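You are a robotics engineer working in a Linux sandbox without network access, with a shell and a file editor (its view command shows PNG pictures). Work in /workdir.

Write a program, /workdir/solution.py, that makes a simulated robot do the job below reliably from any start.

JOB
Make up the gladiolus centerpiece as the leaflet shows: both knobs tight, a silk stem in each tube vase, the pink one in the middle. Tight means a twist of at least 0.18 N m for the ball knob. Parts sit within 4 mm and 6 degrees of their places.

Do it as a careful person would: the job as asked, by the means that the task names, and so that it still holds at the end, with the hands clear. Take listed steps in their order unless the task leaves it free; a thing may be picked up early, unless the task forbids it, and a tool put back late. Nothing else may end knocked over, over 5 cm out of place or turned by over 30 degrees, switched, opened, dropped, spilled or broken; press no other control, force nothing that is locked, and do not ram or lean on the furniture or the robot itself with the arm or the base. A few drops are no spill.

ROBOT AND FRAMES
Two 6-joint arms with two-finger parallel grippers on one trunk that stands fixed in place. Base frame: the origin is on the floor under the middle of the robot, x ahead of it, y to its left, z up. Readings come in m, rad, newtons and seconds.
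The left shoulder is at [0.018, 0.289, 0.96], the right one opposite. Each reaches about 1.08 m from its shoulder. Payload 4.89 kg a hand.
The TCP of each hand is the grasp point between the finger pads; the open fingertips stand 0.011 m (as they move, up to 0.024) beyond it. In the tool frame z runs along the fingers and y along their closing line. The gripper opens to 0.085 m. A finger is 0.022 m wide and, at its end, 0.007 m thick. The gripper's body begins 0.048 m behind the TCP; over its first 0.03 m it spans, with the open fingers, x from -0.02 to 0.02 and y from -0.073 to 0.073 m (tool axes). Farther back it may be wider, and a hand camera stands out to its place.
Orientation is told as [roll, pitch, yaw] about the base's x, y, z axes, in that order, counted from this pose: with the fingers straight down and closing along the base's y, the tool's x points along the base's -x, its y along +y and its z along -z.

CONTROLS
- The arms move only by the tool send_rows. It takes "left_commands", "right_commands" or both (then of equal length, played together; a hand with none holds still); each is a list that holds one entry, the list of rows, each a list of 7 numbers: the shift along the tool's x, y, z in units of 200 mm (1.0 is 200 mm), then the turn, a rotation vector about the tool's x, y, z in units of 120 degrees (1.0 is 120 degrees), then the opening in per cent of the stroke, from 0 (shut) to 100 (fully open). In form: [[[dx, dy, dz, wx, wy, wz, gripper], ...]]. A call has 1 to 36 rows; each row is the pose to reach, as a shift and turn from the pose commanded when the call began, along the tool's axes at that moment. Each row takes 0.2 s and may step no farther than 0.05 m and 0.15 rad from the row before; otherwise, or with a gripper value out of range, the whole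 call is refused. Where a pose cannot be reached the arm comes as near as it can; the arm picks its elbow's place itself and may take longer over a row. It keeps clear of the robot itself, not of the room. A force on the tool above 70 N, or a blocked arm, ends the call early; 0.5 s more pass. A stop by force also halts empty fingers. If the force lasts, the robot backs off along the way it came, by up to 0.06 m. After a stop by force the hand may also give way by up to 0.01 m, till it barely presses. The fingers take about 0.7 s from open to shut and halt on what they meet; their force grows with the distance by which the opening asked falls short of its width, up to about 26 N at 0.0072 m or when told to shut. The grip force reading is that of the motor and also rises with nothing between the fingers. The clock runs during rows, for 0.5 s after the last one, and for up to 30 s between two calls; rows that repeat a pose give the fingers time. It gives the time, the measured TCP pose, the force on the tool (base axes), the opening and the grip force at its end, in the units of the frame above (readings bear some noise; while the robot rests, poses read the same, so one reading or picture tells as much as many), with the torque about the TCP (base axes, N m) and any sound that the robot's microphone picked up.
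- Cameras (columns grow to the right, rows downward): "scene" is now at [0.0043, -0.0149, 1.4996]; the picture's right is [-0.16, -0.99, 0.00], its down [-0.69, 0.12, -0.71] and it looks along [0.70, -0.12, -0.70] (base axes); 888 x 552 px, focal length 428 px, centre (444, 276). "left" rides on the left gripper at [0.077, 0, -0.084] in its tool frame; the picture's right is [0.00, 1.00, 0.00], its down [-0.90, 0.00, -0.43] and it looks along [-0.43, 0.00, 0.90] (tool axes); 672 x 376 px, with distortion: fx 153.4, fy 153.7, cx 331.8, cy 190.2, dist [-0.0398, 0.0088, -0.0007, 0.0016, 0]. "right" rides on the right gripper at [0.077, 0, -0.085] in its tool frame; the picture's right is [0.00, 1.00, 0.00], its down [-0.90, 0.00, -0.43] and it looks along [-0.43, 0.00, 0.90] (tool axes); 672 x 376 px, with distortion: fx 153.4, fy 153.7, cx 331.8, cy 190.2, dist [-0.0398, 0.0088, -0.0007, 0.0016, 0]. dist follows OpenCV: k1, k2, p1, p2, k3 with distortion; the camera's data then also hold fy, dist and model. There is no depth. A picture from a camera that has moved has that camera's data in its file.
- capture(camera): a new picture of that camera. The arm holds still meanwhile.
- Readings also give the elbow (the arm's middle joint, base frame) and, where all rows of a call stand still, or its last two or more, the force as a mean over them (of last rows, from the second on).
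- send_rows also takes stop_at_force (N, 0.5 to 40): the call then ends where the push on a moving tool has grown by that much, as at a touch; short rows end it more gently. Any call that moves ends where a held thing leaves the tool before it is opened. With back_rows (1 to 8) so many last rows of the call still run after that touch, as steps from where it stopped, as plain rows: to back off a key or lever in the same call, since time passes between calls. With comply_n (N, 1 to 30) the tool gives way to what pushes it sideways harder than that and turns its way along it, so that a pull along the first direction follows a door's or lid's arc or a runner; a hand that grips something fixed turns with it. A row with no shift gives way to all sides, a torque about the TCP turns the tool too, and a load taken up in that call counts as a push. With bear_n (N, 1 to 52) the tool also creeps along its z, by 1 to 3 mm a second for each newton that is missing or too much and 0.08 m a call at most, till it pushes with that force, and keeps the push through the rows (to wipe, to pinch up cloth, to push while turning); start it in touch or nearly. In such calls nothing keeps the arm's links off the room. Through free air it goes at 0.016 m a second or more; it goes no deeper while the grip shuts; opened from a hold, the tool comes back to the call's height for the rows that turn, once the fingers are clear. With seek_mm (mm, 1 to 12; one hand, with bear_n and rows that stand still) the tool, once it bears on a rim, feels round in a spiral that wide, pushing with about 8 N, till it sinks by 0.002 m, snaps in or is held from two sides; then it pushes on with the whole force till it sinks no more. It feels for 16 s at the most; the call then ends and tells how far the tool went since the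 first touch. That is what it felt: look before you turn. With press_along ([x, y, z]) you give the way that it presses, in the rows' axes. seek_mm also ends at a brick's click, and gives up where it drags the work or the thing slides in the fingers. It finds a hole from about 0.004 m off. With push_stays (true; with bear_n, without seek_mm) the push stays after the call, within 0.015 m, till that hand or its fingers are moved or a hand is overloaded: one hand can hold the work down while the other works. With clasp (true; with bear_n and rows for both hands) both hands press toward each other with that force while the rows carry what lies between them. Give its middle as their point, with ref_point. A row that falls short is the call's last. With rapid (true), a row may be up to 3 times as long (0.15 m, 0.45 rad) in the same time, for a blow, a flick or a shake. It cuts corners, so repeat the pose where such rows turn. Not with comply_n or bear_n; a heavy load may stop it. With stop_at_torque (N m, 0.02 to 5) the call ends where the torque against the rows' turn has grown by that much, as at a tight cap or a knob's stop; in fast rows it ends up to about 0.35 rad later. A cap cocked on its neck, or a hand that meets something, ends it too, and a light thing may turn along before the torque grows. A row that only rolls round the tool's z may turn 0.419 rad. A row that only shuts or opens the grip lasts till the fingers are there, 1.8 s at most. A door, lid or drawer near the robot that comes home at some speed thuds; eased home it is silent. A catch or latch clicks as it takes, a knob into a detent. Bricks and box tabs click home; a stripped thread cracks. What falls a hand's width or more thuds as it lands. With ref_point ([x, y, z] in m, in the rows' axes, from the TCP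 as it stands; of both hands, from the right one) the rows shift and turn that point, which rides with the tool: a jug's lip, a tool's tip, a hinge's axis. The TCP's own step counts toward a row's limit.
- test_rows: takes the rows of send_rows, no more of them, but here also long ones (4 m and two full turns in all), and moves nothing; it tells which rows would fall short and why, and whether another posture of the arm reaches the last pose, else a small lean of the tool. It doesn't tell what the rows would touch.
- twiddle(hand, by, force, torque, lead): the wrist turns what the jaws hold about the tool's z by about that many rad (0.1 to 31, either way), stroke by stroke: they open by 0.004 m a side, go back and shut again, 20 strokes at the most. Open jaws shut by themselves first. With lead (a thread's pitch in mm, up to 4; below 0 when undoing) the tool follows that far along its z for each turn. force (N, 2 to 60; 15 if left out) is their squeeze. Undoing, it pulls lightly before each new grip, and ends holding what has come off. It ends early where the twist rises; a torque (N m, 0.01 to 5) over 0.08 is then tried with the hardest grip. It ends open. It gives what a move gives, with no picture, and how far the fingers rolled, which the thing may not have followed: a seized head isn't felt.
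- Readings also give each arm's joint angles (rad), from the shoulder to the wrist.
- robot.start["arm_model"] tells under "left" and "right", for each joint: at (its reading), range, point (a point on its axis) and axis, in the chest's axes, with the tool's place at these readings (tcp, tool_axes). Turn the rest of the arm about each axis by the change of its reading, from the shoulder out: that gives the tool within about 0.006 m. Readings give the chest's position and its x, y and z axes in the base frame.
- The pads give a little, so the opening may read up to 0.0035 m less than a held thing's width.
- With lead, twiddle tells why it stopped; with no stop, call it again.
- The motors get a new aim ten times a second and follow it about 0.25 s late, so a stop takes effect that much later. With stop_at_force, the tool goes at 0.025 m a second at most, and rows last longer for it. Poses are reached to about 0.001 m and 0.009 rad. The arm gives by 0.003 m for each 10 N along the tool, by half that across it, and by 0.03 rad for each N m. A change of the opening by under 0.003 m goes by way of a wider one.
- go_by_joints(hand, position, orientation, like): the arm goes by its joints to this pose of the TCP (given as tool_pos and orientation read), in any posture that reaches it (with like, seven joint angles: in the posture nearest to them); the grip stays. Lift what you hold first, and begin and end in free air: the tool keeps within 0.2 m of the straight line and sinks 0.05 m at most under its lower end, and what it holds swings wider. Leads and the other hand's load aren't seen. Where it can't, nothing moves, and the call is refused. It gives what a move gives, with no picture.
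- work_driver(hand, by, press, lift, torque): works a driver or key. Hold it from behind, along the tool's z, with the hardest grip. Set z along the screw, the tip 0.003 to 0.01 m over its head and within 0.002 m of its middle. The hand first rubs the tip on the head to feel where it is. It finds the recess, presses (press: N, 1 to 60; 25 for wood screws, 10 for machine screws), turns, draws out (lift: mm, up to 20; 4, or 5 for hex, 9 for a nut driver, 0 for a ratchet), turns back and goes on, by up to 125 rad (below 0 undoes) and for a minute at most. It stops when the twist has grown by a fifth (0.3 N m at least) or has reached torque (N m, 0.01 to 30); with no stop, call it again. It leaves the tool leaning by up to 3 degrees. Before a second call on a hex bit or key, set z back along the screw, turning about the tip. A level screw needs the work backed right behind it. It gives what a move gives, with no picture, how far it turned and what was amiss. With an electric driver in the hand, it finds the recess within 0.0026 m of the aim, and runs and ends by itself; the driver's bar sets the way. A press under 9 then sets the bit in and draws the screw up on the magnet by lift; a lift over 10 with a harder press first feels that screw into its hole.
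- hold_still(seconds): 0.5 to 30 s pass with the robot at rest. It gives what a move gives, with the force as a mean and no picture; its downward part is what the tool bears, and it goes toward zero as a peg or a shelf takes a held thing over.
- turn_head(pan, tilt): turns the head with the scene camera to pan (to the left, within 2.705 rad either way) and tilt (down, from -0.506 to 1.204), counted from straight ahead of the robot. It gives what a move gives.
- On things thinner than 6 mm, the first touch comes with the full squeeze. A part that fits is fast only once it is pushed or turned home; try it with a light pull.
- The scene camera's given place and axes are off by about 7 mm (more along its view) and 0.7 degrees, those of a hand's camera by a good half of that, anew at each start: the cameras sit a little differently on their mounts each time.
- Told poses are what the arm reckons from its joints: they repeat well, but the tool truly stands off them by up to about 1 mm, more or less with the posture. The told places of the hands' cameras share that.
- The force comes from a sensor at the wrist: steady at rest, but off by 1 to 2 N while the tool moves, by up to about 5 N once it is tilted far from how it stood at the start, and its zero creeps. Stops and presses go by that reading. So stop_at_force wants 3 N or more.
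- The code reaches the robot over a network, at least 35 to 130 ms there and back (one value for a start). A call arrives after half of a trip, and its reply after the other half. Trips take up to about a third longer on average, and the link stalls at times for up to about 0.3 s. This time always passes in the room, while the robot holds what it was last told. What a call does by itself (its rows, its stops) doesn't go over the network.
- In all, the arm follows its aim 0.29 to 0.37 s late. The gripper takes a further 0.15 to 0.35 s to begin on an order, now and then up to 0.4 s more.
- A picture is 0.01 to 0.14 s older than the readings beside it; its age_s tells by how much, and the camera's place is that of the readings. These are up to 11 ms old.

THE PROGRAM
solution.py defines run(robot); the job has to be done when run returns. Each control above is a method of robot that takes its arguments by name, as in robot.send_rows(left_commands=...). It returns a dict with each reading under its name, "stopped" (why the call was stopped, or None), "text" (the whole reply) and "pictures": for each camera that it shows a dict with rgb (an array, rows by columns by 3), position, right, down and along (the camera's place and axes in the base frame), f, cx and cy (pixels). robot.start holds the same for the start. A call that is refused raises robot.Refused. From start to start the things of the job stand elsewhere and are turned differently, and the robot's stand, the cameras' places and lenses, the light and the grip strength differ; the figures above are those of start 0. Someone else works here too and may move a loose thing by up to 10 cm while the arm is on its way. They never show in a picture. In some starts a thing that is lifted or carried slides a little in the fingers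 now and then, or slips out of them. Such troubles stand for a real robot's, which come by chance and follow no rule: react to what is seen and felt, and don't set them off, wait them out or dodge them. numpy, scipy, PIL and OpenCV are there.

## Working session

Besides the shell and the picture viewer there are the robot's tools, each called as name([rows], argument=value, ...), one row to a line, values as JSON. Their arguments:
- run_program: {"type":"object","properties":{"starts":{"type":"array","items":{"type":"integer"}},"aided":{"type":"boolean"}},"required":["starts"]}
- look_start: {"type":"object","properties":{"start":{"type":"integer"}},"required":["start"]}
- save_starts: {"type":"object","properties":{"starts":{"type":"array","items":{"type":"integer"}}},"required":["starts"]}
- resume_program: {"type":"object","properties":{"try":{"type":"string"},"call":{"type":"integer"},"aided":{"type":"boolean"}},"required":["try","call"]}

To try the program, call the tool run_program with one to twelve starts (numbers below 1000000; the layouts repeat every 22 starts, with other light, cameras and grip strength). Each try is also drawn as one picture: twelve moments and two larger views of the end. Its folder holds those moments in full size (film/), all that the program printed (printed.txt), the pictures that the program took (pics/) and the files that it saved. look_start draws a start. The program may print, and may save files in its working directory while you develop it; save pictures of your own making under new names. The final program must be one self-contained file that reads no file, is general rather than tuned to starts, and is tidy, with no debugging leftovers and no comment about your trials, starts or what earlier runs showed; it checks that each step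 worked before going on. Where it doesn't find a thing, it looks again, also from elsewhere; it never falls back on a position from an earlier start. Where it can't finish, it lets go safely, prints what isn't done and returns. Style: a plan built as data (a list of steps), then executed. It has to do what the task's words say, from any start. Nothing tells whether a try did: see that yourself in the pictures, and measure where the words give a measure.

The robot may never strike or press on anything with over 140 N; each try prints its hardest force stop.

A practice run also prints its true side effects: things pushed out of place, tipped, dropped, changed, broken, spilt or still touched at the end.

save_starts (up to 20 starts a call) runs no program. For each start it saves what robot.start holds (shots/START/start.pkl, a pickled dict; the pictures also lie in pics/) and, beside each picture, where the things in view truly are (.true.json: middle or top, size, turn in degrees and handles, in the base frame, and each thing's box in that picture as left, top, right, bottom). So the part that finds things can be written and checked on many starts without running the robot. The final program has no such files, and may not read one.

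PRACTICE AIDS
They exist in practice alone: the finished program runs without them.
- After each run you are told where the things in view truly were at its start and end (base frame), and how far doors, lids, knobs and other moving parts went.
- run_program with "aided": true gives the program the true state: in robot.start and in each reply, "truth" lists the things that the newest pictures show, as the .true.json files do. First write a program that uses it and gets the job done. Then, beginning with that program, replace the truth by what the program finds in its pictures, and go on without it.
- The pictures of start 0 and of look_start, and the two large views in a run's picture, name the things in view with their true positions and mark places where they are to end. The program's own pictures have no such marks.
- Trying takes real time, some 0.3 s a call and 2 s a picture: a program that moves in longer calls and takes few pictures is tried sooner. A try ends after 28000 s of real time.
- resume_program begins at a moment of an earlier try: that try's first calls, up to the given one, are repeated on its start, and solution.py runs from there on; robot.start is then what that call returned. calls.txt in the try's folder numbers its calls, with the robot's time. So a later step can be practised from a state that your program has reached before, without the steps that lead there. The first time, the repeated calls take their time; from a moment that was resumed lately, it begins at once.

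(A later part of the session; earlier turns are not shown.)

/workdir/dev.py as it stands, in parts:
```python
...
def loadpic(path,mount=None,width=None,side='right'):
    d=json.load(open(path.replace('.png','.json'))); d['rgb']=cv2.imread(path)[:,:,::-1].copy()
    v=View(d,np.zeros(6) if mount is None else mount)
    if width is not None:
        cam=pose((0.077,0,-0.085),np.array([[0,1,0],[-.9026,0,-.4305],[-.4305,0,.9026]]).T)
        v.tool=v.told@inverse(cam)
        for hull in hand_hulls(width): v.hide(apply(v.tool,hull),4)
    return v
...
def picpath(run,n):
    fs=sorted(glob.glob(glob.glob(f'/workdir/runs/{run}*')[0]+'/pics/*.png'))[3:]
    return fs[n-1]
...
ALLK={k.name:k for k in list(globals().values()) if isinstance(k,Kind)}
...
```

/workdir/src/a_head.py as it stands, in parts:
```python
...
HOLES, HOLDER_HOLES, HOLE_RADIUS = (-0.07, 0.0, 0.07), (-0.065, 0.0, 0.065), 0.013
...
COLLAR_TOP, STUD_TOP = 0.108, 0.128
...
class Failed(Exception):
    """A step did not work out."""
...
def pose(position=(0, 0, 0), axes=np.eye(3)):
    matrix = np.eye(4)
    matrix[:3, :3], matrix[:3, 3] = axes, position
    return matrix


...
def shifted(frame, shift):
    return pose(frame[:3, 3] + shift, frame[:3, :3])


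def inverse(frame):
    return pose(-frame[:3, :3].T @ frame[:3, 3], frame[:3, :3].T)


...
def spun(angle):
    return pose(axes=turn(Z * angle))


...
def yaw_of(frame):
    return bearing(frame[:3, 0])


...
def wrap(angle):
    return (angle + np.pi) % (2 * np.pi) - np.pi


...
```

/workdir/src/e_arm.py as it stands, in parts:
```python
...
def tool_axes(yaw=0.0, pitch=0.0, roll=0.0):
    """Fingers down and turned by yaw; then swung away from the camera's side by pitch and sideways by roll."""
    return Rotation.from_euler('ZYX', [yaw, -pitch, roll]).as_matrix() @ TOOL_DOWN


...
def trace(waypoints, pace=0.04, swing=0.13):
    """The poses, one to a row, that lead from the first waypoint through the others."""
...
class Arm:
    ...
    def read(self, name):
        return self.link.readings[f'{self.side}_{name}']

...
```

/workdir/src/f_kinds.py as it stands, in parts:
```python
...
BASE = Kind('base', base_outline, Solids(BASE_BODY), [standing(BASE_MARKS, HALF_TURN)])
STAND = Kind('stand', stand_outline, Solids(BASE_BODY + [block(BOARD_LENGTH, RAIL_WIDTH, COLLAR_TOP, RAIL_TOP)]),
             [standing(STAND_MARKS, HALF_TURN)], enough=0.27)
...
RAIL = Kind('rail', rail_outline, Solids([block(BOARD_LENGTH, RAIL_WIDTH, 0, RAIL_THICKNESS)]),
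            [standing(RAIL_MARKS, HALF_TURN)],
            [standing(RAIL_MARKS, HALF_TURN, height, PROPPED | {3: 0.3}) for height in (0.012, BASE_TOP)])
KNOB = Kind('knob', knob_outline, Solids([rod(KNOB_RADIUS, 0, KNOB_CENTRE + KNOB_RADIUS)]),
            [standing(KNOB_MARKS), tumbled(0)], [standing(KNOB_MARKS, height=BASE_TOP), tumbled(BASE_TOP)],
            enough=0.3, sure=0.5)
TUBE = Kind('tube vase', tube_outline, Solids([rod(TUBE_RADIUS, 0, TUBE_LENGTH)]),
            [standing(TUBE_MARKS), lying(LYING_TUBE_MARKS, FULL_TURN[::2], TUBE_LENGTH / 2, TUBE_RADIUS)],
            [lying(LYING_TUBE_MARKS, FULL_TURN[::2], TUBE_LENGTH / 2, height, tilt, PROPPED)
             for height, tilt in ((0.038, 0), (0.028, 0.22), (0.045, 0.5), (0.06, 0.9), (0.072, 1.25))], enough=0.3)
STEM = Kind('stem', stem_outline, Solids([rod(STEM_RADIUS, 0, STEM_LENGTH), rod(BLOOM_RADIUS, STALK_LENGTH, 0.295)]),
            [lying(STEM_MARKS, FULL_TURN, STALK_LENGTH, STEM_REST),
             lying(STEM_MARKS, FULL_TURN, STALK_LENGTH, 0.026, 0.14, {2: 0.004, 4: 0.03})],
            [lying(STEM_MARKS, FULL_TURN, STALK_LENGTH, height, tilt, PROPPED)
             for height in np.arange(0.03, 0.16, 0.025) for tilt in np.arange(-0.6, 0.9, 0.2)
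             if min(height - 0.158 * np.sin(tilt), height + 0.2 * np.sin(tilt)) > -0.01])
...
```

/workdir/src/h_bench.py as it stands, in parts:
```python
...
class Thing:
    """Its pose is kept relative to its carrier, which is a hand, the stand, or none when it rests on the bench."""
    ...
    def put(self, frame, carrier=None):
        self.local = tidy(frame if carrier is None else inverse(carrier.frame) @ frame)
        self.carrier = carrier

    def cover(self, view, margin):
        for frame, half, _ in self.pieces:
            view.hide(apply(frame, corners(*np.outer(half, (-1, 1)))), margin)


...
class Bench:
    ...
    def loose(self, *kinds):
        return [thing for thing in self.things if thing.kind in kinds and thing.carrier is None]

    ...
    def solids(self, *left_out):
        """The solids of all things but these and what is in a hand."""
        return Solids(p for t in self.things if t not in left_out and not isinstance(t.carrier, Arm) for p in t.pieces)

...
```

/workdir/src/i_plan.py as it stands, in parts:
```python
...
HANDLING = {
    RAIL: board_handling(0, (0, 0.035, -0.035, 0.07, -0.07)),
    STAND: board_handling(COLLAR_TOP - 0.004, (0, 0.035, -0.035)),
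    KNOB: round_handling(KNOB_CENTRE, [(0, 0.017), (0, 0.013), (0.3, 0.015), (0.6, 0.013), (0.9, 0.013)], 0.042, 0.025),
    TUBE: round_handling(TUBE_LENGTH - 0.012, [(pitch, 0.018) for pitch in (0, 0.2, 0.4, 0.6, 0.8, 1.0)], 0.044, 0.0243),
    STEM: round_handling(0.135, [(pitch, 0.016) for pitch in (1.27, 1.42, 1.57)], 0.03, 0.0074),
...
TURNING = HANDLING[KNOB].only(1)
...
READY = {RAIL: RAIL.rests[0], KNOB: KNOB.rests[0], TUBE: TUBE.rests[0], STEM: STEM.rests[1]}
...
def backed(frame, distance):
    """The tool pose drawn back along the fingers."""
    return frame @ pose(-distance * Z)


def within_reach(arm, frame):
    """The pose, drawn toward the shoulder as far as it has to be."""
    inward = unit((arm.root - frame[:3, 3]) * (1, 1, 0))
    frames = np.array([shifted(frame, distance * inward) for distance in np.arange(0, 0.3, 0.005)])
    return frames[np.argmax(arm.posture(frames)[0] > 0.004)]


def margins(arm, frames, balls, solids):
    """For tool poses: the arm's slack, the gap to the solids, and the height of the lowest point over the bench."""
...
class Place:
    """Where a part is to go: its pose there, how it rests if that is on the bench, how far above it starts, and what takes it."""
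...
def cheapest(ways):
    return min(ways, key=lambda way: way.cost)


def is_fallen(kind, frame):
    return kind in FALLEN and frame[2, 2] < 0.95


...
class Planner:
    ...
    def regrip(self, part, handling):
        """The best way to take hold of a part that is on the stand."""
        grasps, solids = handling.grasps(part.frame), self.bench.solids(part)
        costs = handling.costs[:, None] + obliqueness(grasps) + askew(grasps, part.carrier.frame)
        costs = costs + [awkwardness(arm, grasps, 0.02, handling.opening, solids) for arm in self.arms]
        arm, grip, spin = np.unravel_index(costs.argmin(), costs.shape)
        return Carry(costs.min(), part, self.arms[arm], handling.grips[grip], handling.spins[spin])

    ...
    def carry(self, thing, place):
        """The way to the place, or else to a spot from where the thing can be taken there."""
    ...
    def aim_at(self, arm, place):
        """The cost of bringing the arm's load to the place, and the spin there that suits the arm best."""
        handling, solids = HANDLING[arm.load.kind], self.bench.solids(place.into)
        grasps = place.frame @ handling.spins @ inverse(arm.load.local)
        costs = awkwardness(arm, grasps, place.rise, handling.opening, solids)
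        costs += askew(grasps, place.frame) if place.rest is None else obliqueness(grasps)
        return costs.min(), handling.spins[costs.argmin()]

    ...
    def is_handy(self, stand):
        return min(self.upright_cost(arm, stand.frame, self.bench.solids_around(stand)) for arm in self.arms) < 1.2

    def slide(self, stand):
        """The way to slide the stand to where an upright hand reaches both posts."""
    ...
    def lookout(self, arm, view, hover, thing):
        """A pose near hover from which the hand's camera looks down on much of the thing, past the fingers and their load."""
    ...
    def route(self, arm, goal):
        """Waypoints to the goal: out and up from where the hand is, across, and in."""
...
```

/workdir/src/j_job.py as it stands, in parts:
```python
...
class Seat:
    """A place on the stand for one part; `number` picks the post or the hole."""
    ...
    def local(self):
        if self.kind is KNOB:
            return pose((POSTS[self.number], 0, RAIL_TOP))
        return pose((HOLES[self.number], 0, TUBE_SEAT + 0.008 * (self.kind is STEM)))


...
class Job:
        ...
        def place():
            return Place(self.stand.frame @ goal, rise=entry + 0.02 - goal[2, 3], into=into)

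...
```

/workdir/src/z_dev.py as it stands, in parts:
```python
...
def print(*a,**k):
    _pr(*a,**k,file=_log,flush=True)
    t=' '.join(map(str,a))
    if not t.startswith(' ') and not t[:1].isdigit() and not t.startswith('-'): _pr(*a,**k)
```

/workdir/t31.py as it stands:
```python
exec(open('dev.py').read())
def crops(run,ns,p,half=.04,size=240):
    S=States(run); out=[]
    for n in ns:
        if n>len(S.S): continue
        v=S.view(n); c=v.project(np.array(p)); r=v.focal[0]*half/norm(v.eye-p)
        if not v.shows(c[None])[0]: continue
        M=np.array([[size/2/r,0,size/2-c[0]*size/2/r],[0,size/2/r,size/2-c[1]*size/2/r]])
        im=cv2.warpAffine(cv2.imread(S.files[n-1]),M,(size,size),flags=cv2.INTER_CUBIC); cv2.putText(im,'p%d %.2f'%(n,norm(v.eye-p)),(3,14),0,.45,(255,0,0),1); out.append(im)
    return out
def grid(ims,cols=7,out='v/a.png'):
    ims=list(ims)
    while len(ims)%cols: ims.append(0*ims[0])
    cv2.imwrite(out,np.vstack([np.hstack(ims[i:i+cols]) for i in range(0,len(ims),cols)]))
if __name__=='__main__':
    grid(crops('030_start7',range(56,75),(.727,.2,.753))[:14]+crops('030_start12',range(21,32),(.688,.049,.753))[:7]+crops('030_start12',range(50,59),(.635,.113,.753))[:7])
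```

```bash
cd /workdir && sed -n 300,530p src/j_job.py; cat src/z_dev.py; cat mk.sh; cat t13.py
```

```text
            if depth > sink:
                return depth
            rim -= min(depth, 0)
            over = shifted(over, ((arm.frame - over)[2, 3] + 0.003) * Z)
            arm.ease(sway(offset, pivot) @ over, rest=0)
        arm.ease(over)
        return 0.0

    def work_in(self, arm, height, pivot=None):
        """Lowers the load's foot to this height, wobbling it past edges. Tells whether it got there."""
        for phase, radius in enumerate((0.002, 0.0013, 0.0028, 0.002, 0.0035)):
            if self.height(arm.load) > height + 0.001:
                self.lower(arm, height - 0.004, 6)
            if self.height(arm.load) < height + 0.003:
                return True
            top = shifted(arm.aim, 0.0015 * Z)
            rows = [sway(radius * heading(phase + 2.5 * (i // 2)), pivot) @ shifted(top, -0.00018 * i * Z) for i in range(32)]
            if arm.send([top] * 2 + rows + [shifted(top, -0.0065 * Z)] * 2, stop_at_force=8):
                arm.ease(top)
                self.sight(arm)
        return False

    def leave(self, arm, part, seat):
        """Lets go of a part at its seat, and looks whether it stays there."""
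        part.put(self.stand.frame @ seat.local, self.stand)
        self.mounted[seat] = part
        self.let_go(arm, part.kind)
        if self.bench.shows_seated(part, [arm.look()]) is False:
            raise Failed(f'the {part.kind.name} does not show in its seat')

    def bring_within_reach(self):
        """Slides the stand, if need be, to where an upright hand reaches both posts."""
        for _ in range(4):
            if self.planner.is_handy(self.stand):
                if not self.mounted and self.stand.frame[:3, 0] @ (self.stand.middle - self.arms[0].root) > 0:
                    self.stand.put(self.stand.frame @ spun(np.pi))
                return
            self.empty_hands()
            carry = self.reach_for(lambda: self.planner.slide(self.stand))
            self.close_on(carry)
            arm, level = carry.arm, self.stand.frame[2, 3]
            goal = flat(*carry.place.frame[:2, 3], yaw_of(carry.place.frame), level)
            arm.move(goal @ inverse(self.stand.frame) @ arm.aim, pace=0.005, swing=0.04, stop_at_force=15)
            reached = arm.frame @ inverse(carry.spin @ carry.grip)
            self.stand.put(flat(*reached[:2, 3], yaw_of(reached), level))
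            self.let_go(arm, STAND)
            self.track(self.stand, [arm.look()])
        raise Failed('the stand does not come within reach')

    def set_on_stud(self, seat):
        """Sets a knob on its stud. A first touch beside the hole tells how high it stands when it is not on."""
        arm = self.offer(KNOB, seat.local, STUD_TOP + 0.006)
        offsets = [0.0045 * arm.aim[:3, 1], *probes(0.002, 0.004)]
        if not 0 < self.feel_for(arm, 0.0, 0.0011, RAIL_TOP, offsets) < 0.005:
            self.withdraw(arm, STUD_TOP + 0.025, 'the knob does not find the stud')
        return arm

    def run_down(self, arm, torque):
        """Turns the knob under the fingers till it resists. Tells whether it did."""
        for _ in range(4):
            reply = self.link.call('twiddle', hand=arm.side, by=31, force=15, torque=torque, lead=1.0)
            arm.aim = arm.frame
            if reply['stopped']:
                return 'twist' in reply['stopped']
        return False

    def thread_tube(self, seat, hole):
        """Brings a tube's foot through the rail's hole. That it passed there tells how it leans, and it is set upright."""
        arm = self.offer(TUBE, seat.local, RAIL_TOP + 0.005)
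        tube, through, gripped = arm.load, COLLAR_TOP - 0.008, TUBE_LENGTH - 0.012
        if not (self.feel_for(arm, RAIL_TOP, 0.005, through - 0.004, probes(0.004, 0.008)) and self.work_in(arm, through)
                and self.bench.confirm(self.stand, [self.sight(arm)], just_seen=True)):
            self.withdraw(arm, RAIL_TOP + 0.025, 'the tube vase does not go through the rail')
        centre, pinch = apply(self.stand.frame, hole), apply(tube.frame, gripped * Z)
        tube.put(along(pinch, unit(pinch - centre)) @ spun(yaw_of(tube.frame)) @ pose(-gripped * Z), arm)
        arm.settle(flat(*centre[:2], yaw_of(tube.frame), tube.frame[2, 3]) @ inverse(tube.local))
        return arm

    def twist(self, arm):
        return self.link.call('hold_still', seconds=0.5)[f'{arm.side}_wrist_torque'][2]

    # ------------------------------------------------------------ the steps

    def find_parts(self):
        if not self.survey():
            self.survey()

    def mount_rail(self):
        self.filling = RAIL
        if self.stand.kind is STAND:
            return
        arm = self.offer(RAIL, pose(COLLAR_TOP * Z), STUD_TOP + 0.004)
        if not self.work_in(arm, COLLAR_TOP) or self.height(arm.load) < COLLAR_TOP - 0.003:
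            self.withdraw(arm, STUD_TOP + 0.025, 'the rail does not go onto the posts')
        self.bench.things.remove(arm.load)
        self.let_go(arm, RAIL)
        if not self.has_rail(lambda stand: self.bench.confirm(stand, [arm.look()])):
            raise Failed('the rail does not show on the posts')

    def start_knob(self, post):
        self.filling = seat = Seat(KNOB, post)
        self.bring_within_reach()
        if seat in self.mounted:
            arm = self.take(self.reach_for(lambda: self.planner.regrip(self.mounted[seat], TURNING)))
        else:
            arm = self.set_on_stud(seat)
        knob, arm.load = arm.load, None
        self.run_down(arm, 0.08)
        self.leave(arm, knob, seat)

    def tighten_knob(self, post):
        """Presses the stand down by the knob, so that it stays put, and turns in small steps while reading the twist."""
        self.filling = None
        self.bring_within_reach()
        carry = self.reach_for(lambda: self.planner.regrip(self.mounted[Seat(KNOB, post)], TURNING))
        arm = carry.arm
        unloaded = np.mean([self.twist(arm) for _ in range(4)])
        self.close_on(carry)
        arm.move(backed(arm.aim, -0.005), pace=0.001)
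        twists = [0.0] * 3
        while len(twists) < 25 and np.mean(twists[-3:]) < TIGHT:
            arm.move(arm.aim @ spun(0.04))
            twists.append(arm.read('wrist_torque')[2] - unloaded)
        arm.move(arm.frame)
        tight = np.mean(twists[-3:]) >= TIGHT or self.run_down(arm, TIGHT)
        self.let_go(arm, KNOB)
        if not tight:
            raise Failed('the knob does not get tight')

    def seat_tube(self, number):
        """Once a tube is through the rail it is let go there in any case; if it stands too high, it is taken again."""
        self.filling = seat = Seat(TUBE, number)
        hole = HOLES[number], 0, RAIL_TOP - RAIL_THICKNESS / 2
        if seat not in self.mounted:
            arm = self.thread_tube(seat, hole)
        elif self.height(self.mounted[seat]) > TUBE_SEAT + 0.003:
            arm = self.take(self.reach_for(lambda: self.planner.regrip(self.mounted[seat], SEATING[TUBE])))
        else:
            return
        tube, pivot = arm.load, apply(self.stand.frame, hole)
        self.lower(arm, BASE_TOP + 0.005, 6)
        if self.feel_for(arm, BASE_TOP, 0.005, TUBE_SEAT - 0.004, probes(0.0035, 0.007), pivot):
            self.work_in(arm, TUBE_SEAT, pivot)
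        self.leave(arm, tube, seat)
        if self.height(tube) > TUBE_SEAT + 0.003:
            raise Failed('the tube vase is not down in its socket')

    def plant_stem(self, number, pink):
        """The stem is let go a little above the vase's floor, where the fingers are still clear of its mouth."""
        self.filling = seat = Seat(STEM, number, pink)
        if seat in self.mounted:
            return
        vase, mouth, release = self.mounted[Seat(TUBE, number)], TUBE_SEAT + TUBE_LENGTH, shifted(seat.local, 0.017 * Z)
        arm = self.offer(STEM, release, mouth + 0.012, pink, vase)
        if not self.feel_for(arm, mouth, mouth - release[2, 3] - 0.015, release[2, 3], probes(0.006)):
            self.withdraw(arm, mouth + 0.03, 'the stem does not go into its vase')
        if self.bench.shows_seated(replace(vase), [self.sight(arm)]) is False:
            self.withdraw(arm, mouth + 0.03, 'the vase is no longer where the stem went')
        self.leave(arm, arm.load, seat)

    def inspect(self):
        scene = self.overview()
        if not (self.bench.confirm(self.stand, [scene]) or self.bench.locate(self.stand, Search([scene], *BETWEEN_ARMS))):
            raise Failed('the stand is not in sight')
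        for part in self.mounted.values():
            if part.kind is not STEM and self.bench.shows_seated(part, [scene]) is False:
                raise Failed(f'a {part.kind.name} does not show in its seat')

    # ------------------------------------------------------------ after trouble

    def recover(self, attempt):
        """Makes ready for another attempt: a part still in hand gets one more try, else all is looked at anew."""
        if attempt % 2 == 0 or self.laden is None:
            self.empty_hands()
            self.survey()

    def lay_down_here(self):
        if (arm := self.laden) is not None:
            self.lower(arm, -0.01, 4)
            self.let_go(arm, arm.load.kind)

    def give_up(self):
        for action in (self.empty_hands, self.lay_down_here, lambda: self.park(*self.arms)):
            try:
                action()
            except Failed as trouble:
                print(f'while clearing up: {trouble}')


FAR, MIDDLE, NEAR = 0, 1, -1
PLAN = [
    ('find the parts', Job.find_parts),
    ('set the rail on the posts', Job.mount_rail),
    ('screw a knob onto the far post', Job.start_knob, FAR),
    ('tighten the far knob', Job.tighten_knob, FAR),
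    ('screw a knob onto the near post', Job.start_knob, NEAR),
    ('tighten the near knob', Job.tighten_knob, NEAR),
    ('stand a tube vase in the far hole', Job.seat_tube, FAR),
    ('stand a tube vase in the middle hole', Job.seat_tube, MIDDLE),
    ('stand a tube vase in the near hole', Job.seat_tube, NEAR),
    ('put a white stem in the far vase', Job.plant_stem, FAR, False),
    ('put the pink stem in the middle vase', Job.plant_stem, MIDDLE, True),
    ('put a white stem in the near vase', Job.plant_stem, NEAR, False),
    ('clear the hands and look the centerpiece over', Job.inspect),
]
ATTEMPTS = 10


def carry_out(job, title, action, *arguments):
    """Does one step of the plan, with several attempts. Tells whether it worked."""
    for attempt in range(ATTEMPTS):
        try:
            if attempt and action not in (Job.find_parts, Job.inspect):
                job.recover(attempt)
            action(job, *arguments)
            return True
        except Failed as trouble:
            print(f'{title}: {trouble}')
    return False


def run(robot):
    job = Job(robot)
    for number, step in enumerate(PLAN):
        if not carry_out(job, *step):
            job.give_up()
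            print('Not done: ' + '; '.join(title for title, *_ in PLAN[number:]))
            return
    print('The centerpiece is made up.')


# ================= development hooks
import pickle, time as _time
def _t(job=None): return '%6.1f'%_L[0].readings['time']
_L=[None]
def _p(f): return '(%.4f %.4f %.4f %s)'%(*f[:3,3],'y%.1f'%np.degrees(yaw_of(f)) if f[2,2]>.95 else 'b%.0f t%.2f'%(np.degrees(bearing(f[:3,2])),f[2,2]))
def _wrap(cls,name,after=None,before=None):
    old=getattr(cls,name)
    def new(self,*a,**k):
        if before: before(self,*a,**k)
        r=old(self,*a,**k)
        if after: after(self,r,*a,**k)
        return r
    setattr(cls,name,new)
_n=[0]; _pics=[0]; _S=[]; _J=[None]
def _ri(t):
    R=[*t.kind.rests,*t.kind.perches]; return R.index(t.rest) if t.rest in R else 0
def _call(s,r,control,**k):
    _L[0]=s; _n[0]+=1
    if control=='capture':
        _pics[0]+=1; j=_J[0]
        _S.append(dict(cam=k['camera'],call=_n[0],camera={a.side:a.camera for a in j.arms},pic={a:b for a,b in r['pictures'][k['camera']].items() if a!='rgb'},read={a:b for a,b in s.readings.items() if a not in('pictures','arm_model','text','truth')},
            mounts=[m.copy() for m in (j.arms[0].mount,j.arms[1].mount,j.head_mount)],things=[(t.kind.name,t.frame,getattr(t.carrier,'side',None) or (t.carrier and 'stand'),t.pink,_ri(t)) for t in j.bench.things]))
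        pickle.dump(dict(S=_S,bare=j.bench.bare.astype(np.float16) if j.bench.bare is not None else None),open('states.pkl','wb'))
    for ln in r['text'].split('\n'):
        if 'sound' in ln.lower() or 'heard' in ln: print(_t(),'  SOUND',ln[:150])
    if control=='twiddle': print(_t(),'  twiddle',r.get('fingers rolled'),r['stopped'],r[k['hand']+'_tool_pos'],r[k['hand']+'_force'])
    elif r['stopped'] and ('as much as was asked' not in r['stopped'] or k.get('stop_at_force')==15) or 'out of reach' in r['text']: print(_t(),'  !! call',_n[0],(r['stopped'] or r['text'])[:110],r.get('left_tool_pos'),r.get('right_tool_pos'))
_wrap(Link,'call',_call)
_adj=adjust; _last=[]
def adjust(fits,*a,**k):
    r=_adj(fits,*a,**k)
    if len(fits)>1: print('   joint',[(f.kind.name,round(float(f.agreement),2)) for f in fits])
    return r
_rf=refit
def refit(*a,**k):
    r=_rf(*a,**k); _last.append(r); return r
_sc=stalk_contrast
def stalk_contrast(*a):
    r=_sc(*a); print('    stalk',r and round(float(r),2)); return r
def _b(s,thing,*a,**k): _last.clear(); s._was=thing.frame
_wrap(Bench,'confirm',lambda s,r,t,v,**k:print(_t(),'  confirm p%d'%_pics[0],t.kind.name,r,'a%.2f n%d'%(_last[0].agreement,_last[0].looked_for),'d%.1f'%(1000*displacement(s._was,t.frame)),_p(t.frame)),_b)
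_wrap(Bench,'best_place',lambda s,r,t,S,R,tb:R and print('   best',t.kind.name,'%.2f'%r[0],(_p(r[1]),[*t.kind.rests,*t.kind.perches].index(r[2])) if r[1] is not None else None,'PINK'*int(t.kind is STEM and r[1] is not None and is_pink(r[1],S.views))))
def _s1(s,r,arm):
    d=inverse(arm.as_gripped)@arm.load.local
    print(_t(),'  in hand p%d'%_pics[0],'a%.2f/%.2f n%d'%(_last[-2].agreement,_last[-1].agreement,_last[-1].looked_for),np.round(d[:3,3]*1000,1),np.round(turn_vector(d)*1000))
_wrap(Job,'sight',_s1)
_wrap(Bench,'shows_seated',lambda s,r,p,v:print(_t(),'  in place p%d'%_pics[0],p.kind.name,r,*['a%.2f n%d %s'%(f.agreement,f.looked_for,np.round((f.frame-s._was)[:3,3]*1000,1)) for f in _last]),_b)
_rfo=Job.reach_for
def _reach(s,choose):
    def ch():
        c=choose()
        if c.arm is not None: print(_t(),' take',c.thing.kind.name,c.arm.side,'c%.1f p%.2f x%.3f r%.2f'%(c.cost,np.arctan2(c.grip[0,2],-c.grip[2,2]),c.grip[0,3],c.grip[2,1]),_p(c.thing.frame),'->',c.place and _p(c.place.frame),'cpu %.0f'%_time.process_time())
        return c
    return _rfo(s,ch)
Job.reach_for=_reach
_wrap(Arm,'grip',lambda arm,r,o:o==0 and print(_t(),'  gripped w%.4f'%arm.width,arm.read('grip_force'),arm.force,'call',_n[0]))
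_wrap(Job,'lower',lambda s,r,arm,h,f:print(_t(),'  lower to %.3f:'%h,r,'%.4f'%s.height(arm.load),arm.force))
_wrap(Job,'calibrate',lambda s,r,*a:print('   mounts',*[np.round(m*1000,1) for m in (s.arms[0].mount,s.arms[1].mount,s.head_mount)]))
_co=carry_out
def carry_out(job,title,*a):
    _L[0]=job.link; _J[0]=job; print(_t(),'STEP',title,'call',_n[0],'cpu %.0f'%_time.process_time())
    return _co(job,title,*a)
_mv=Arm.move
def _move(s,*w,**k):
    tw=len(w)==1 and abs(displacement(s.aim,w[0])-.13*.04)<1e-6
    r=_mv(s,*w,**k)
    if tw: print(' %.2f/%.0f'%(s.read('wrist_torque')[2],s.force[2]),end='')
    return r
Arm.move=_move

import builtins as _bi
_log=open('log.txt','w')
_pr=_bi.print
def print(*a,**k):
    _pr(*a,**k,file=_log,flush=True)
    t=' '.join(map(str,a))
    if not t.startswith(' ') and not t[:1].isdigit() and not t.startswith('-'): _pr(*a,**k)
#!/bin/bash
# ./mk.sh -> dev build with hooks; ./mk.sh final -> clean build
cd /workdir
if [ "$1" = final ]; then cat src/[a-y]_*.py > solution.py; else cat src/[a-y]_*.py src/z_dev.py $1 > solution.py; fi
python3 -m py_compile solution.py && wc -l solution.py
exec(open('t11.py').read().split("if __name__")[0])
KINDS={k.name:k for k in NAME}
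class FakeArm(Arm):
    def __init__(s,side):
        s.side=side; s.inward=1 if side=='right' else -1; s.root=np.array([.06,-.42*s.inward,.96]); s.opening=.05; s.load=None
        s.aim=pose((.45,-.63*s.inward,1.15),tool_axes())
    frame=property(lambda s:s.aim); width=property(lambda s:.025)
def desc(c):
    g=c.grip; return '%s c%.1f p%.2f%s'%(c.arm.side[0],c.cost,np.arctan2(g[0,2],-g[2,2]),' x%.3f r%.2f'%(g[0,3],g[2,1]) if c.thing.kind is RAIL else '')
def dry(s,verbose=False):
    bare,th,st=pickle.load(open(f'v/bench{s}.pkl','rb')); B=Bench(); B.bare=bare
    B.things=[Thing(KINDS[n],f,KINDS[n].rests[0]) for n,f in th]
    arms=FakeArm('right'),FakeArm('left'); P=Planner(arms,B); out=[]
    def go(arm,goal):
        w=P.route(arm,goal); fr=trace([arm.aim]+w,.02,.1); sl,gap,h=margins(arm,fr,arm.balls,B.solids())
        if gap.min()<.01: out.append('(gap %.3f)'%gap.min())
        arm.aim=goal
    def bring(t,place):
        for k in range(3):
            c=P.carry(t,place); a=c.arm
            if not np.isfinite(c.cost): raise Failed('no way '+t.kind.name)
            out.append(desc(c)+('' if c.place is place else ' via(%.2f,%.2f)'%tuple(c.place.frame[:2,3])))
            G=t.frame@c.spin@c.grip; a.opening=HANDLING[t.kind].opening
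            go(a,within_reach(a,backed(G,.1))); a.aim=G; t.put(t.frame@c.spin,a); a.load=t; a.aim=shifted(G,.04*Z)
            _,spin=P.aim_at(a,c.place); end=c.place.frame@spin@inverse(t.local)
            if c.place is place:
                v=loadpic(picpath('027',56),None,HANDLING[t.kind].width); old=t.local; t.put(v.tool@old); t.cover(v,2); t.local,t.carrier=old,a
                hv=shifted(end,c.place.rise*Z); lo=P.lookout(a,v,hv,base); go(a,lo); out.append('look%s t%.1f'%(np.round((lo-hv)[:3,3],2),norm(turn_vector(inverse(lo)@hv))))
            go(a,shifted(end,c.place.rise*Z)); t.put(c.place.frame); a.load=None; a.aim=backed(end,.06)
            if c.place is place: return
    base=B.loose(BASE)[0]; rail=B.loose(RAIL)[0]
    try:
        bring(rail,Place(base.frame@pose(COLLAR_TOP*Z),.05)); B.things.remove(rail); base.kind=STAND
        c=P.slide(base)
        if c: out.append('slide '+desc(c)+str(np.round([*(c.place.frame-base.frame)[:2,3],wrap(yaw_of(c.place.frame)-yaw_of(base.frame))],2))); base.put(c.place.frame)
        far=1 if base.frame[:3,0]@(base.frame[:3,3]-arms[0].root)>0 else -1
        out.append('K')
        for t,x in zip(B.loose(KNOB),POSTS): bring(t,Place(base.frame@pose((x,0,RAIL_TOP)),.04,1)); t.put(t.frame,base)
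        out.append('T')
        for t,x in zip(B.loose(TUBE),HOLES[::-far]): bring(t,Place(base.frame@pose((x,0,.012)),.135)); t.put(t.frame,base)
        out.append('S')
        for t,x,u in zip(B.loose(STEM),HOLES[::-far],[u for u in B.things if u.kind is TUBE]): bring(t,Place(base.frame@pose((x,0,.037)),.14,None,u)); t.put(t.frame,base)
    except Failed as e: out.append('FAILED '+str(e))
    return out
if __name__=='__main__':
    for s in map(int,sys.argv[1:]):
        t0=time.time(); o=dry(s); print(s,' | '.join(o),round(time.time()-t0))
```

```bash
cd /workdir && cat t11.py | head -50; cat dev.py; cat t36.py; cat x_drop.py
```

```text
exec(open('dev.py').read())
import sys,time
NAME={BASE:'vase stand base',RAIL:'top rail',HOLDER:'tube holder',KNOB:'ball knob',TUBE:'tube vase',STEM:'silk gladiolus',LEAFLET:'leaflet'}
def mid(kind,f): return apply(f,(0,0,.179)) if kind is STEM else f[:3,3]
def err(T,kind,f): return min([norm(mid(kind,f)[:2]-t['centre'][:2]) for t in T if t['name']==NAME[kind]]+[.999])
def calibrated(s):
    V,T,st=survey(s); V[2].mount=V[1].mount; B=Bench()
    for kind in (BASE,RAIL,HOLDER):
        t=[t for t in T if t['name']==NAME[kind]][0]
        B.things.append(Thing(kind,flat(*t['centre'][:2],np.radians(t['yaw']+(90 if kind is HOLDER else 0))),kind.rests[0]))
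    S=Search(V[:1],*WORK_AREA)
    tot=sum(S.scores(t.kind,shifted(t.frame,(-20*CELL,-20*CELL,0)),(41,41)) for t in B.things)
    d=CELL*(np.array(np.unravel_index(tot.argmax(),tot.shape))-20)
    V[0].mount[:3]=-V[0].told[:2,:3].T@d
    fits=[B.fit(t,V,freedom={0:.001,1:.001,5:.02}) for t in B.things]
    adjust(fits,(5,4,3,2,1.5),[(V[0].mount,HEAD_MOUNT),(V[1].mount,HAND_MOUNT),(V[3].mount,HAND_MOUNT)])
    for t,f in zip(B.things,fits): t.put(f.frame)
    return V,T,st,B,fits
if __name__=='__main__':
  tiles=[]
  for s in map(int,sys.argv[1:]):
    t0=time.time(); V,T,st,B,fits=calibrated(s); out=[]
    for kind,n,S in ((LEAFLET,3,Search(V[:1],*BACK_OF_BENCH)),(TUBE,3,S:=Search(V,*WORK_AREA)),(STEM,3,S),(KNOB,2,S)):
        out.append(kind.name[:4])
        for k in range(n+1):
            t=Thing(kind,pose(),kind.rests[0]); l,t.local,t.rest=B.best_place(t,S)
            if t.local is None: out.append('none'); continue
            e=err(T,kind,t.local); out.append('%.2f%s'%(l,'*' if e<.007 else ' '))
            if k<n and l>kind.enough: B.things.append(t)
    B.map_bare_top(V[0]); tiles.append(np.clip(B.bare[::-1,::-1]*4000,0,255))
    pickle.dump((B.bare,[(t.kind.name,t.local) for t in B.things],st),open(f'v/bench{s}.pkl','wb'))
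    print(s,'%.2f'%min(f.agreement for f in fits),' '.join(out),round(time.time()-t0,1))
  tiles+=[tiles[0]*0]*(-len(tiles)%4)
  cv2.imwrite('v/a.png',np.vstack([np.hstack(tiles[i:i+4]) for i in range(0,len(tiles),4)]))
import glob,pickle,json
for f in sorted(glob.glob('/workdir/src/[a-y]_*.py')): exec(compile(open(f).read(),f,'exec'))
def toolpose(pic):
    v=View(pic,np.zeros(6)); return v
def draw(view,fits=(),k=3,crop=None):
    im=cv2.resize(np.clip(view.rgb*(0.6+0.4*view.free[...,None]),0,255).astype(np.uint8)[:,:,::-1],None,fx=k,fy=k,interpolation=cv2.INTER_CUBIC)
    for f in fits:
        for m in f.matches:
            if m.view is view:
                e=m.misses(f.frame)
                for p,q,d in zip(m.pixels,view.project(apply(f.frame,m.points)),e):
                    cv2.circle(im,tuple(np.round((q+.5)*k-.5).astype(int)),1,(255,0,0),-1)
                    cv2.circle(im,tuple(np.round((p+.5)*k-.5).astype(int)),1,(0,255,0) if abs(d)<.8 else (0,0,255),-1)
    if crop is not None: im=im[crop[1]*k:crop[3]*k,crop[0]*k:crop[2]*k]
    return im
def loadpic(path,mount=None,width=None,side='right'):
    d=json.load(open(path.replace('.png','.json'))); d['rgb']=cv2.imread(path)[:,:,::-1].copy()
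    v=View(d,np.zeros(6) if mount is None else mount)
    if width is not None:
        cam=pose((0.077,0,-0.085),np.array([[0,1,0],[-.9026,0,-.4305],[-.4305,0,.9026]]).T)
        v.tool=v.told@inverse(cam)
        for hull in hand_hulls(width): v.hide(apply(v.tool,hull),4)
    return v
MOUNT1=np.array([0.00007,0.00136,0.0006,-0.00375,-0.0037,0.0051])
def survey(s):
    d=pickle.load(open(glob.glob(f'/workdir/runs/02[45]_start{s}/survey.pkl')[0],'rb'))
    V=[]; T=[]
    for e in d['D']:
        v=View(e['pic'],np.zeros(6)); V.append(v)
        if e['cam']!='scene':
            cam=pose((0.077,0,-0.085),np.array([[0,1,0],[-.9026,0,-.4305],[-.4305,0,.9026]]).T)
            v.tool=v.told@inverse(cam)
            for hull in hand_hulls(e['width']): v.hide(apply(v.tool,hull),4)
        for t in (e['truth']['things'] if isinstance(e['truth'],dict) else e['truth']):
            if 'size' in t and not any(o['name']==t['name'] and o['centre']==t['centre'] for o in T): T.append(t)
    return V,T,d['start']
def picpath(run,n):
    fs=sorted(glob.glob(glob.glob(f'/workdir/runs/{run}*')[0]+'/pics/*.png'))[3:]
    return fs[n-1]
def sheet(run,ns,out='/workdir/v/sheet.png',k=1,cols=2):
    ims=[]
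    for n in ns:
        im=cv2.imread(picpath(run,n)); im=cv2.resize(im,(int(672*k),int(376*k)),interpolation=cv2.INTER_CUBIC)
        cv2.putText(im,'p%d'%n,(5,20),0,.6,(0,255,255),2); ims.append(im)
    while len(ims)%cols: ims.append(0*ims[0])
    cv2.imwrite(out,np.vstack([np.hstack(ims[i:i+cols]) for i in range(0,len(ims),cols)]))
ALLK={k.name:k for k in list(globals().values()) if isinstance(k,Kind)}
class States:
    def __init__(s,run):
        s.run=run; s.dir=glob.glob(f'/workdir/runs/{run}*')[0]; d=pickle.load(open(s.dir+'/states.pkl','rb')); s.S=d['S']; s.bare=d['bare']
        s.files=sorted(glob.glob(s.dir+'/pics/*.png'))[3:]
        s.mounts=dict(zip(('right','left','scene'),[m.copy() for m in s.S[-1]['mounts']]))
    def view(s,n):
        e=s.S[n-1]; pic=dict(e['pic']); pic['rgb']=cv2.imread(s.files[n-1])[:,:,::-1].copy(); v=View(pic,s.mounts[e['cam']]); v.cam=e['cam']; v.n=n
        if e['cam']!='scene':
            r=e['read']; side=e['cam']
            v.tool=pose(r[side+'_tool_pos'],Rotation.from_euler('xyz',r[side+'_orientation']).as_matrix()@TOOL_DOWN); v.width=r[side+'_grip_width']
            if e.get('camera'): v.tool=pose(v.tool[:3,3],v.told[:3,:3]@e['camera'][side][:3,:3].T); v.told=v.tool@e['camera'][side]
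            for hull in hand_hulls(v.width): v.hide(apply(v.tool,hull),4)
        return v
    def bench(s,n):
        B=Bench(); B.bare=None if s.bare is None else s.bare.astype(float)
        for name,f,c,pink,r in s.S[n-1]['things']:
            t=Thing(ALLK[name],f,[*ALLK[name].rests,*ALLK[name].perches][r],None,pink); t.where=c; B.things.append(t)
        return B
exec(open('t31.py').read().split("if __name__")[0])
import sys,time
NAME={BASE:'vase stand base',STAND:'vase stand base',RAIL:'top rail',HOLDER:'tube holder',KNOB:'ball knob',TUBE:'tube vase',STEM:'silk gladiolus',LEAFLET:'leaflet'}
CEN={BASE:.064,STAND:.064,RAIL:.006,HOLDER:.013,KNOB:.0165,TUBE:.0725,STEM:.179}
_bp=Bench.best_place; LK=[]
def bp(s,*a): r=_bp(s,*a); LK.append(r[0]); return r
Bench.best_place=bp
def redo(run,ns,T=None):
    S=States(run); V=[S.view(n) for n in ns]; B=S.bench(ns[0]); B.things=[t for t in B.things if t.kind in(BASE,STAND,LEAFLET) or t.where=='stand']
    for t in B.things: t.rest=t.kind.rests[0]
    st=B.loose(BASE,STAND)[0]; near,wide=Search(V,*BETWEEN_ARMS),Search(V,*WORK_AREA); out=[]; t0=time.time()
    for t in B.things:
        if t.where=='stand': t.put(t.frame,st)
    LK.clear(); B.locate(st,near); out.append('%s %.2f'%(st.kind.name,max(LK)))
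    if st.kind is STAND:
        for kind,seats in((KNOB,[(x,0,RAIL_TOP) for x in POSTS]),(TUBE,[(x,0,.012) for x in HOLES]),(STEM,[(x,0,.02) for x in HOLES])):
            for p in seats:
                t=Thing(kind,pose(p),kind.rests[0],st); there=[o for o in B.things if o.kind is kind and o.carrier is st and norm(o.local[:3,3]-p)<.02]
                for o in there: B.things.remove(o)
                r=B.shows_seated(t,V); B.things+=there
                if bool(r)!=bool(there) or t.local[2,3]!=p[2] and r: out.append('SEAT?%s%s%s'%(kind.name[:4],r,np.round(t.local[:3,3],3)))
                elif there: out.append('ok')
    for kind,c in COUNTS.items():
        if kind is RAIL and st.kind is STAND: continue
        out.append('|'+kind.name[:4])
        for k in range(c-B.count(kind)):
            t=Thing(kind,pose(),kind.rests[0]); R=[*kind.rests,*kind.perches]; LK.clear()
            if not B.locate(t,wide if kind is STEM else near): out.append('none'); break
            m=apply(t.local,CEN[kind]*Z); e=min([norm(m-x['centre']) for x in T if x['name']==NAME[kind]]+[.999]) if T and kind is not HOLDER else 0
            out.append('%.2f'%max(LK)+('r%d'%R.index(t.rest) if R.index(t.rest) else '')+('(e%.0f)'%(e*1000) if e>.003 else '')
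              +('[b%.0f t%.1f]'%(np.degrees(bearing(t.local[:3,2])),t.local[2,2]) if kind in(TUBE,KNOB) and t.local[2,2]<.9 else '')+('P' if kind is STEM and is_pink(t.local,V) else ''))
            B.things.append(t)
    print(run[4:],' '.join(out),'%.0fs'%(time.time()-t0),flush=True); return S,V,B
def save(name,S,B): pickle.dump((S.bare,[(t.kind.name,t.frame,[*t.kind.rests,*t.kind.perches].index(t.rest),t.pink,t.carrier is not None) for t in B.things]),open('v/drop%s.pkl'%name,'wb'))
if __name__=='__main__':
  for s in sys.argv[1:]:
    if ':' in s:
        st,n=s.split(':'); S,V,B=redo('030_start'+st,range(int(n),int(n)+9)); save(st+'_'+n,S,B)
    else:
        n0,n1,T=pickle.load(open('runs/031_start%s/drop.pkl'%s,'rb')); S,V,B=redo('031_start'+s,range(n0+1,n1+1),T); save(s,S,B)

def run(robot):
    job = Job(robot); _L[0]=job.link; _J[0]=job
    rng=np.random.default_rng(int(abs(robot.start['left_tool_pos'][0])*1e4))
    job.find_parts()
    drop_rail=rng.random()<.4
    if not drop_rail: job.mount_rail()
    seats={RAIL:(pose(COLLAR_TOP*Z),.024),KNOB:(pose((POSTS[0],0,RAIL_TOP)),.012),TUBE:(pose((0,0,TUBE_SEAT)),.112),STEM:(pose((0,0,.037)),.132)}
    for kind in [STEM,TUBE,KNOB]+[RAIL]*drop_rail:
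        try:
            seat,entry=seats[kind]; place=Place(job.stand.frame@seat,entry+.02)
            arm=job.fetch(job.bench.loose(kind),place); view=job.sight(arm)
            cost,spin=job.planner.aim_at(arm,place)
            goal=job.planner.lookout(arm,view,shifted(place.frame@spin,place.rise*Z)@inverse(arm.load.local),job.stand)
            fr=trace([arm.aim]+job.planner.route(arm,goal),.025,.09); k=max(1,int(len(fr)*rng.uniform(.1,.9)))
            arm.send(fr[:k]); t=arm.load; print('drop',kind.name,k,len(fr),np.round(t.middle,3)); arm.load=None; job.bench.things.remove(t)
            arm.send([arm.aim]*4,.06); arm.move(within_reach(arm,shifted(arm.aim,.06*Z)))
        except Failed as e:
            print('failed',e)
            for a in job.arms: a.load=None
    n0=_pics[0]; views=[v for arm in job.arms for v in job.sweep(arm)]+[job.overview()]
    T=job.link.readings['truth']; T=T['things'] if isinstance(T,dict) else T
    pickle.dump((n0,_pics[0],T),open('drop.pkl','wb'))
    for t in T:
        if t['name']=='tube vase' and t['centre'][2]<.79 and t['centre'][2]>.7:
            arm=job.arms[t['centre'][1]>0]
            for h,yaw in ((.2,0),(.16,1.2)):
                try: job.travel(arm,within_reach(arm,pose(np.add(t['centre'],(-.04,0,h)),tool_axes(yaw))),.044); arm.look()
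                except Failed as e: print('failed',e)
    job.park(*job.arms)
```

```bash
cd /workdir && cat > t13.py <<'EOF'
exec(open('dev.py').read())
import sys,time
class FakeArm(Arm):
    def __init__(s,side):
        s.side=side; s.inward=1 if side=='right' else -1; s.root=np.array([.06,-.42*s.inward,.96]); s.opening=.05; s.load=None
        s.aim=pose((.45,-.63*s.inward,1.15),tool_axes())
    frame=property(lambda s:s.aim); width=property(lambda s:.025)
def desc(c):
    g=c.grip; G=c.grasp; return '%s c%.1f p%.2f%s'%(c.arm.side[0],c.cost,np.arccos(-G[2,2]),' x%.3f r%.2f'%(g[0,3],g[2,1]) if c.thing.kind is RAIL else '')
def load(s):
    B=Bench()
    if s.startswith('d'):
        B.bare,th=pickle.load(open(f'v/drop{s[1:]}.pkl','rb')); B.bare=B.bare.astype(float)
        for n,f,r,pink,on in th:
            k=ALLK[n]; t=Thing(k,f,[*k.rests,*k.perches][r],None,pink); t.on=on; B.things.append(t)
        st=B.loose(BASE,STAND)[0]
        for t in B.things:
            if t.on: t.put(t.frame,st)
    else:
        B.bare,th,st=pickle.load(open(f'v/bench{s}.pkl','rb'))
        B.things=[Thing(ALLK[n],f,ALLK[n].rests[0]) for n,f in th]
    return B
def dry(s,look=True):
    B=load(s); arms=FakeArm('right'),FakeArm('left'); P=Planner(arms,B); out=[]
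    def go(arm,goal):
        w=P.route(arm,goal); fr=trace([arm.aim]+w,.02,.1); sl,gap,h=margins(arm,fr,arm.balls,B.solids())
        if gap.min()<.01: out.append('(gap %.3f)'%gap.min())
        arm.aim=goal
    def bring(parts,place):
        for k in range(5):
            t0=time.time(); c=cheapest(P.carry(t,place) for t in parts); a=c.arm; t=c.thing; dt=time.time()-t0
            if not np.isfinite(c.cost): raise Failed('no way '+t.kind.name+str(np.round(t.frame[:3,3],3)))
            out.append(('F%.1f '%t.frame[2,2] if is_fallen(t.kind,t.frame) else '')+desc(c)+('' if c.place is place else ' via(%.2f,%.2f,%s)'%(*c.place.frame[:2,3],'up' if c.place.rest is READY[t.kind] else 'lie'))+(' %.0fs'%dt if dt>3 else ''))
            G=c.grasp; a.opening=HANDLING[t.kind].opening
            go(a,within_reach(a,backed(G,.11))); a.aim=G; t.put(t.frame@c.spin,a); a.load=t; a.aim=shifted(G,.04*Z)
            cost,spin=P.aim_at(a,c.place); end=c.place.frame@spin@inverse(t.local)
            if not np.isfinite(cost): raise Failed('aim')
            if c.place is place and look:
                v=loadpic(picpath('027',56),None,HANDLING[t.kind].width); old=t.local; t.put(v.tool@old); t.cover(v,2); t.local,t.carrier=old,a
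                hv=shifted(end,c.place.rise*Z); lo=P.lookout(a,v,hv,base); go(a,lo)
            go(a,shifted(end,c.place.rise*Z)); t.put(c.place.frame); a.load=None; a.aim=backed(end,.06); t.rest=c.place.rest or t.rest
            if c.place is place: return t
        raise Failed('loop')
    base=B.loose(BASE,STAND)[0]
    def free(kind): return [n for n in ((0,-1) if kind is KNOB else (0,1,-1)) if not any(t.kind is kind and t.carrier is base and abs(t.local[0,3]-Seat(kind,n).local[0,3])<.02 for t in B.things)]
    try:
        if base.kind is BASE:
            B.things.remove(bring(B.loose(RAIL),Place(base.frame@pose(COLLAR_TOP*Z),rise=.044))); base.kind=STAND
        if not P.is_handy(base):
            c=P.slide(base); out.append('slide '+desc(c)+str(np.round([*(c.place.frame-base.frame)[:2,3],wrap(yaw_of(c.place.frame)-yaw_of(base.frame))],2))); base.put(c.place.frame)
            if not P.is_handy(base): out.append('NOT HANDY')
        if len(free(KNOB))==2 and base.frame[:3,0]@(base.middle-arms[0].root)>0: base.put(base.frame@spun(np.pi))
        out.append('K')
        for n in free(KNOB):
            t=bring(B.loose(KNOB),Place(base.frame@Seat(KNOB,n).local,rise=.034)); t.put(t.frame,base); out.append('turn '+desc(P.regrip(t,TURNING)))
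        out.append('T')
        for n in free(TUBE): t=bring(B.loose(TUBE),Place(base.frame@Seat(TUBE,n).local,rise=.133)); t.put(t.frame,base)
        out.append('S')
        for n in free(STEM):
            u=[u for u in B.things if u.kind is TUBE and abs(u.local[0,3]-HOLES[n])<.02][0]
            t=bring(B.loose(STEM),Place(base.frame@shifted(Seat(STEM,n).local,.017*Z),rise=.152,into=u)); t.put(t.frame,base)
    except Failed as e: out.append('FAILED '+str(e))
    return out
if __name__=='__main__':
    for s in sys.argv[1:]:
        t0=time.time(); o=dry(s); print(s,' | '.join(o),round(time.time()-t0),flush=True)
EOF
(OMP_NUM_THREADS=1 python3 t13.py 0 1 2 3 4 5 6 7 8 9 10 > v/o1.txt 2>&1 &  OMP_NUM_THREADS=1 python3 t13.py 11 12 13 14 15 16 17 18 19 20 21 > v/o2.txt 2>&1; wait); cat v/o1.txt v/o2.txt
```

```text
/workdir/t13.py:9: RuntimeWarning: invalid value encountered in arccos
  g=c.grip; G=c.grasp; return '%s c%.1f p%.2f%s'%(c.arm.side[0],c.cost,np.arccos(-G[2,2]),' x%.3f r%.2f'%(g[0,3],g[2,1]) if c.thing.kind is RAIL else '')
0 r c0.4 pnan x0.000 r0.00 | slide r c0.0 p0.00[-0.03  0.   -0.16] | K | r c2.3 p0.00 | turn r c1.8 p0.00 | r c5.0 p0.00 | turn r c1.5 p0.00 | T | r c1.2 p0.00 | r c1.4 p0.20 | r c1.6 p0.40 | S | r c2.2 p0.30 | r c2.2 p0.30 | r c0.6 p0.30 6
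1 r c0.2 p0.00 x0.000 r0.00 | K | r c2.2 p0.00 | turn r c1.6 p0.00 | r c5.9 p0.60 via(0.78,0.03,up) | r c2.1 p0.00 | turn r c1.4 p0.00 | T | r c1.4 p0.20 | l c1.8 p0.40 | r c2.2 p0.60 | S | r c2.1 p0.30 | r c2.2 p0.30 | r c0.7 p0.30 9
2 r c0.6 p0.15 x-0.002 r0.00 | slide r c0.0 pnan[-0.05  0.   -0.16] | K | l c5.5 p0.00 via(0.68,0.21,up) | r c2.4 p0.00 | turn r c1.7 p0.00 | l c2.2 pnan | turn r c1.5 p0.00 | T | r c1.3 p0.00 | r c1.2 p0.00 | r c1.8 p0.60 | S | r c2.3 p0.30 | r c2.5 p0.30 | r c1.3 p0.30 10
/workdir/src/i_plan.py:266: RuntimeWarning: invalid value encountered in arccos
  slant = np.arccos(-hover[2, 2])
Traceback (most recent call last):
  File "/workdir/t13.py", line 66, in <module>
    t0=time.time(); o=dry(s); print(s,' | '.join(o),round(time.time()-t0),flush=True)
                      ~~~^^^
  File "/workdir/t13.py", line 48, in dry
    B.things.remove(bring(B.loose(RAIL),Place(base.frame@pose(COLLAR_TOP*Z),rise=.044))); base.kind=STAND
                    ~~~~~^^^^^^^^^^^^^^^^^^^^^^^^^^^^^^^^^^^^^^^^^^^^^^^^^^^^^^^^^^^^^^
  File "/workdir/t13.py", line 40, in bring
    hv=shifted(end,c.place.rise*Z); lo=P.lookout(a,v,hv,base); go(a,lo)
                                       ~~~~~~~~~^^^^^^^^^^^^^
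  File "/workdir/src/i_plan.py", line 267, in lookout
    tilts = [hover @ pose(axes=turn(Y * angle)) for angle in np.arange(0, slant + 0.01, 0.4)]
                                                             ~~~~~~~~~^^^^^^^^^^^^^^^^^^^^^^
ValueError: arange: cannot compute length
11 r c0.4 p0.15 x-0.002 r0.00 | slide r c0.1 p0.00[-0.08  0.02 -0.32] | K | r c3.0 p0.00 | turn r c1.7 p0.00 | l c4.2 p0.00 | turn r c1.4 p0.00 | T | l c2.1 p0.60 | l c1.6 p0.40 | l c2.6 p0.80 | S | r c2.2 p0.30 | r c2.3 p0.30 | r c0.9 p0.30 9
12 r c0.8 p0.30 x-0.004 r0.00 | K | r c2.2 p0.00 | turn l c1.5 p0.00 | r c6.3 p0.30 via(0.68,0.01,up) | r c2.2 p0.00 | turn r c1.4 p0.00 | T | r c1.5 p0.20 | r c1.6 p0.20 | r c1.8 p0.40 | S | r c2.0 p0.15 | r c2.2 p0.30 | r c1.2 p0.30 9
13 r c1.1 p0.15 x-0.002 r0.00 | slide r c0.0 p0.00[-0.02 -0.02 -0.16] | K | r c2.5 p0.00 | turn r c1.8 p0.00 | l c2.1 p0.00 | turn r c1.5 p0.00 | T | r c1.3 p0.00 | r c1.5 p0.20 | l c2.0 p0.80 | S | r c2.1 p0.30 | r c2.3 p0.30 | r c0.6 p0.30 5
/workdir/src/i_plan.py:266: RuntimeWarning: invalid value encountered in arccos
  slant = np.arccos(-hover[2, 2])
Traceback (most recent call last):
  File "/workdir/t13.py", line 66, in <module>
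    t0=time.time(); o=dry(s); print(s,' | '.join(o),round(time.time()-t0),flush=True)
                      ~~~^^^
  File "/workdir/t13.py", line 55, in dry
    t=bring(B.loose(KNOB),Place(base.frame@Seat(KNOB,n).local,rise=.034)); t.put(t.frame,base); out.append('turn '+desc(P.regrip(t,TURNING)))
  File "/workdir/t13.py", line 40, in bring
    hv=shifted(end,c.place.rise*Z); lo=P.lookout(a,v,hv,base); go(a,lo)
                                       ~~~~~~~~~^^^^^^^^^^^^^
  File "/workdir/src/i_plan.py", line 267, in lookout
    tilts = [hover @ pose(axes=turn(Y * angle)) for angle in np.arange(0, slant + 0.01, 0.4)]
                                                             ~~~~~~~~~^^^^^^^^^^^^^^^^^^^^^^
ValueError: arange: cannot compute length
```

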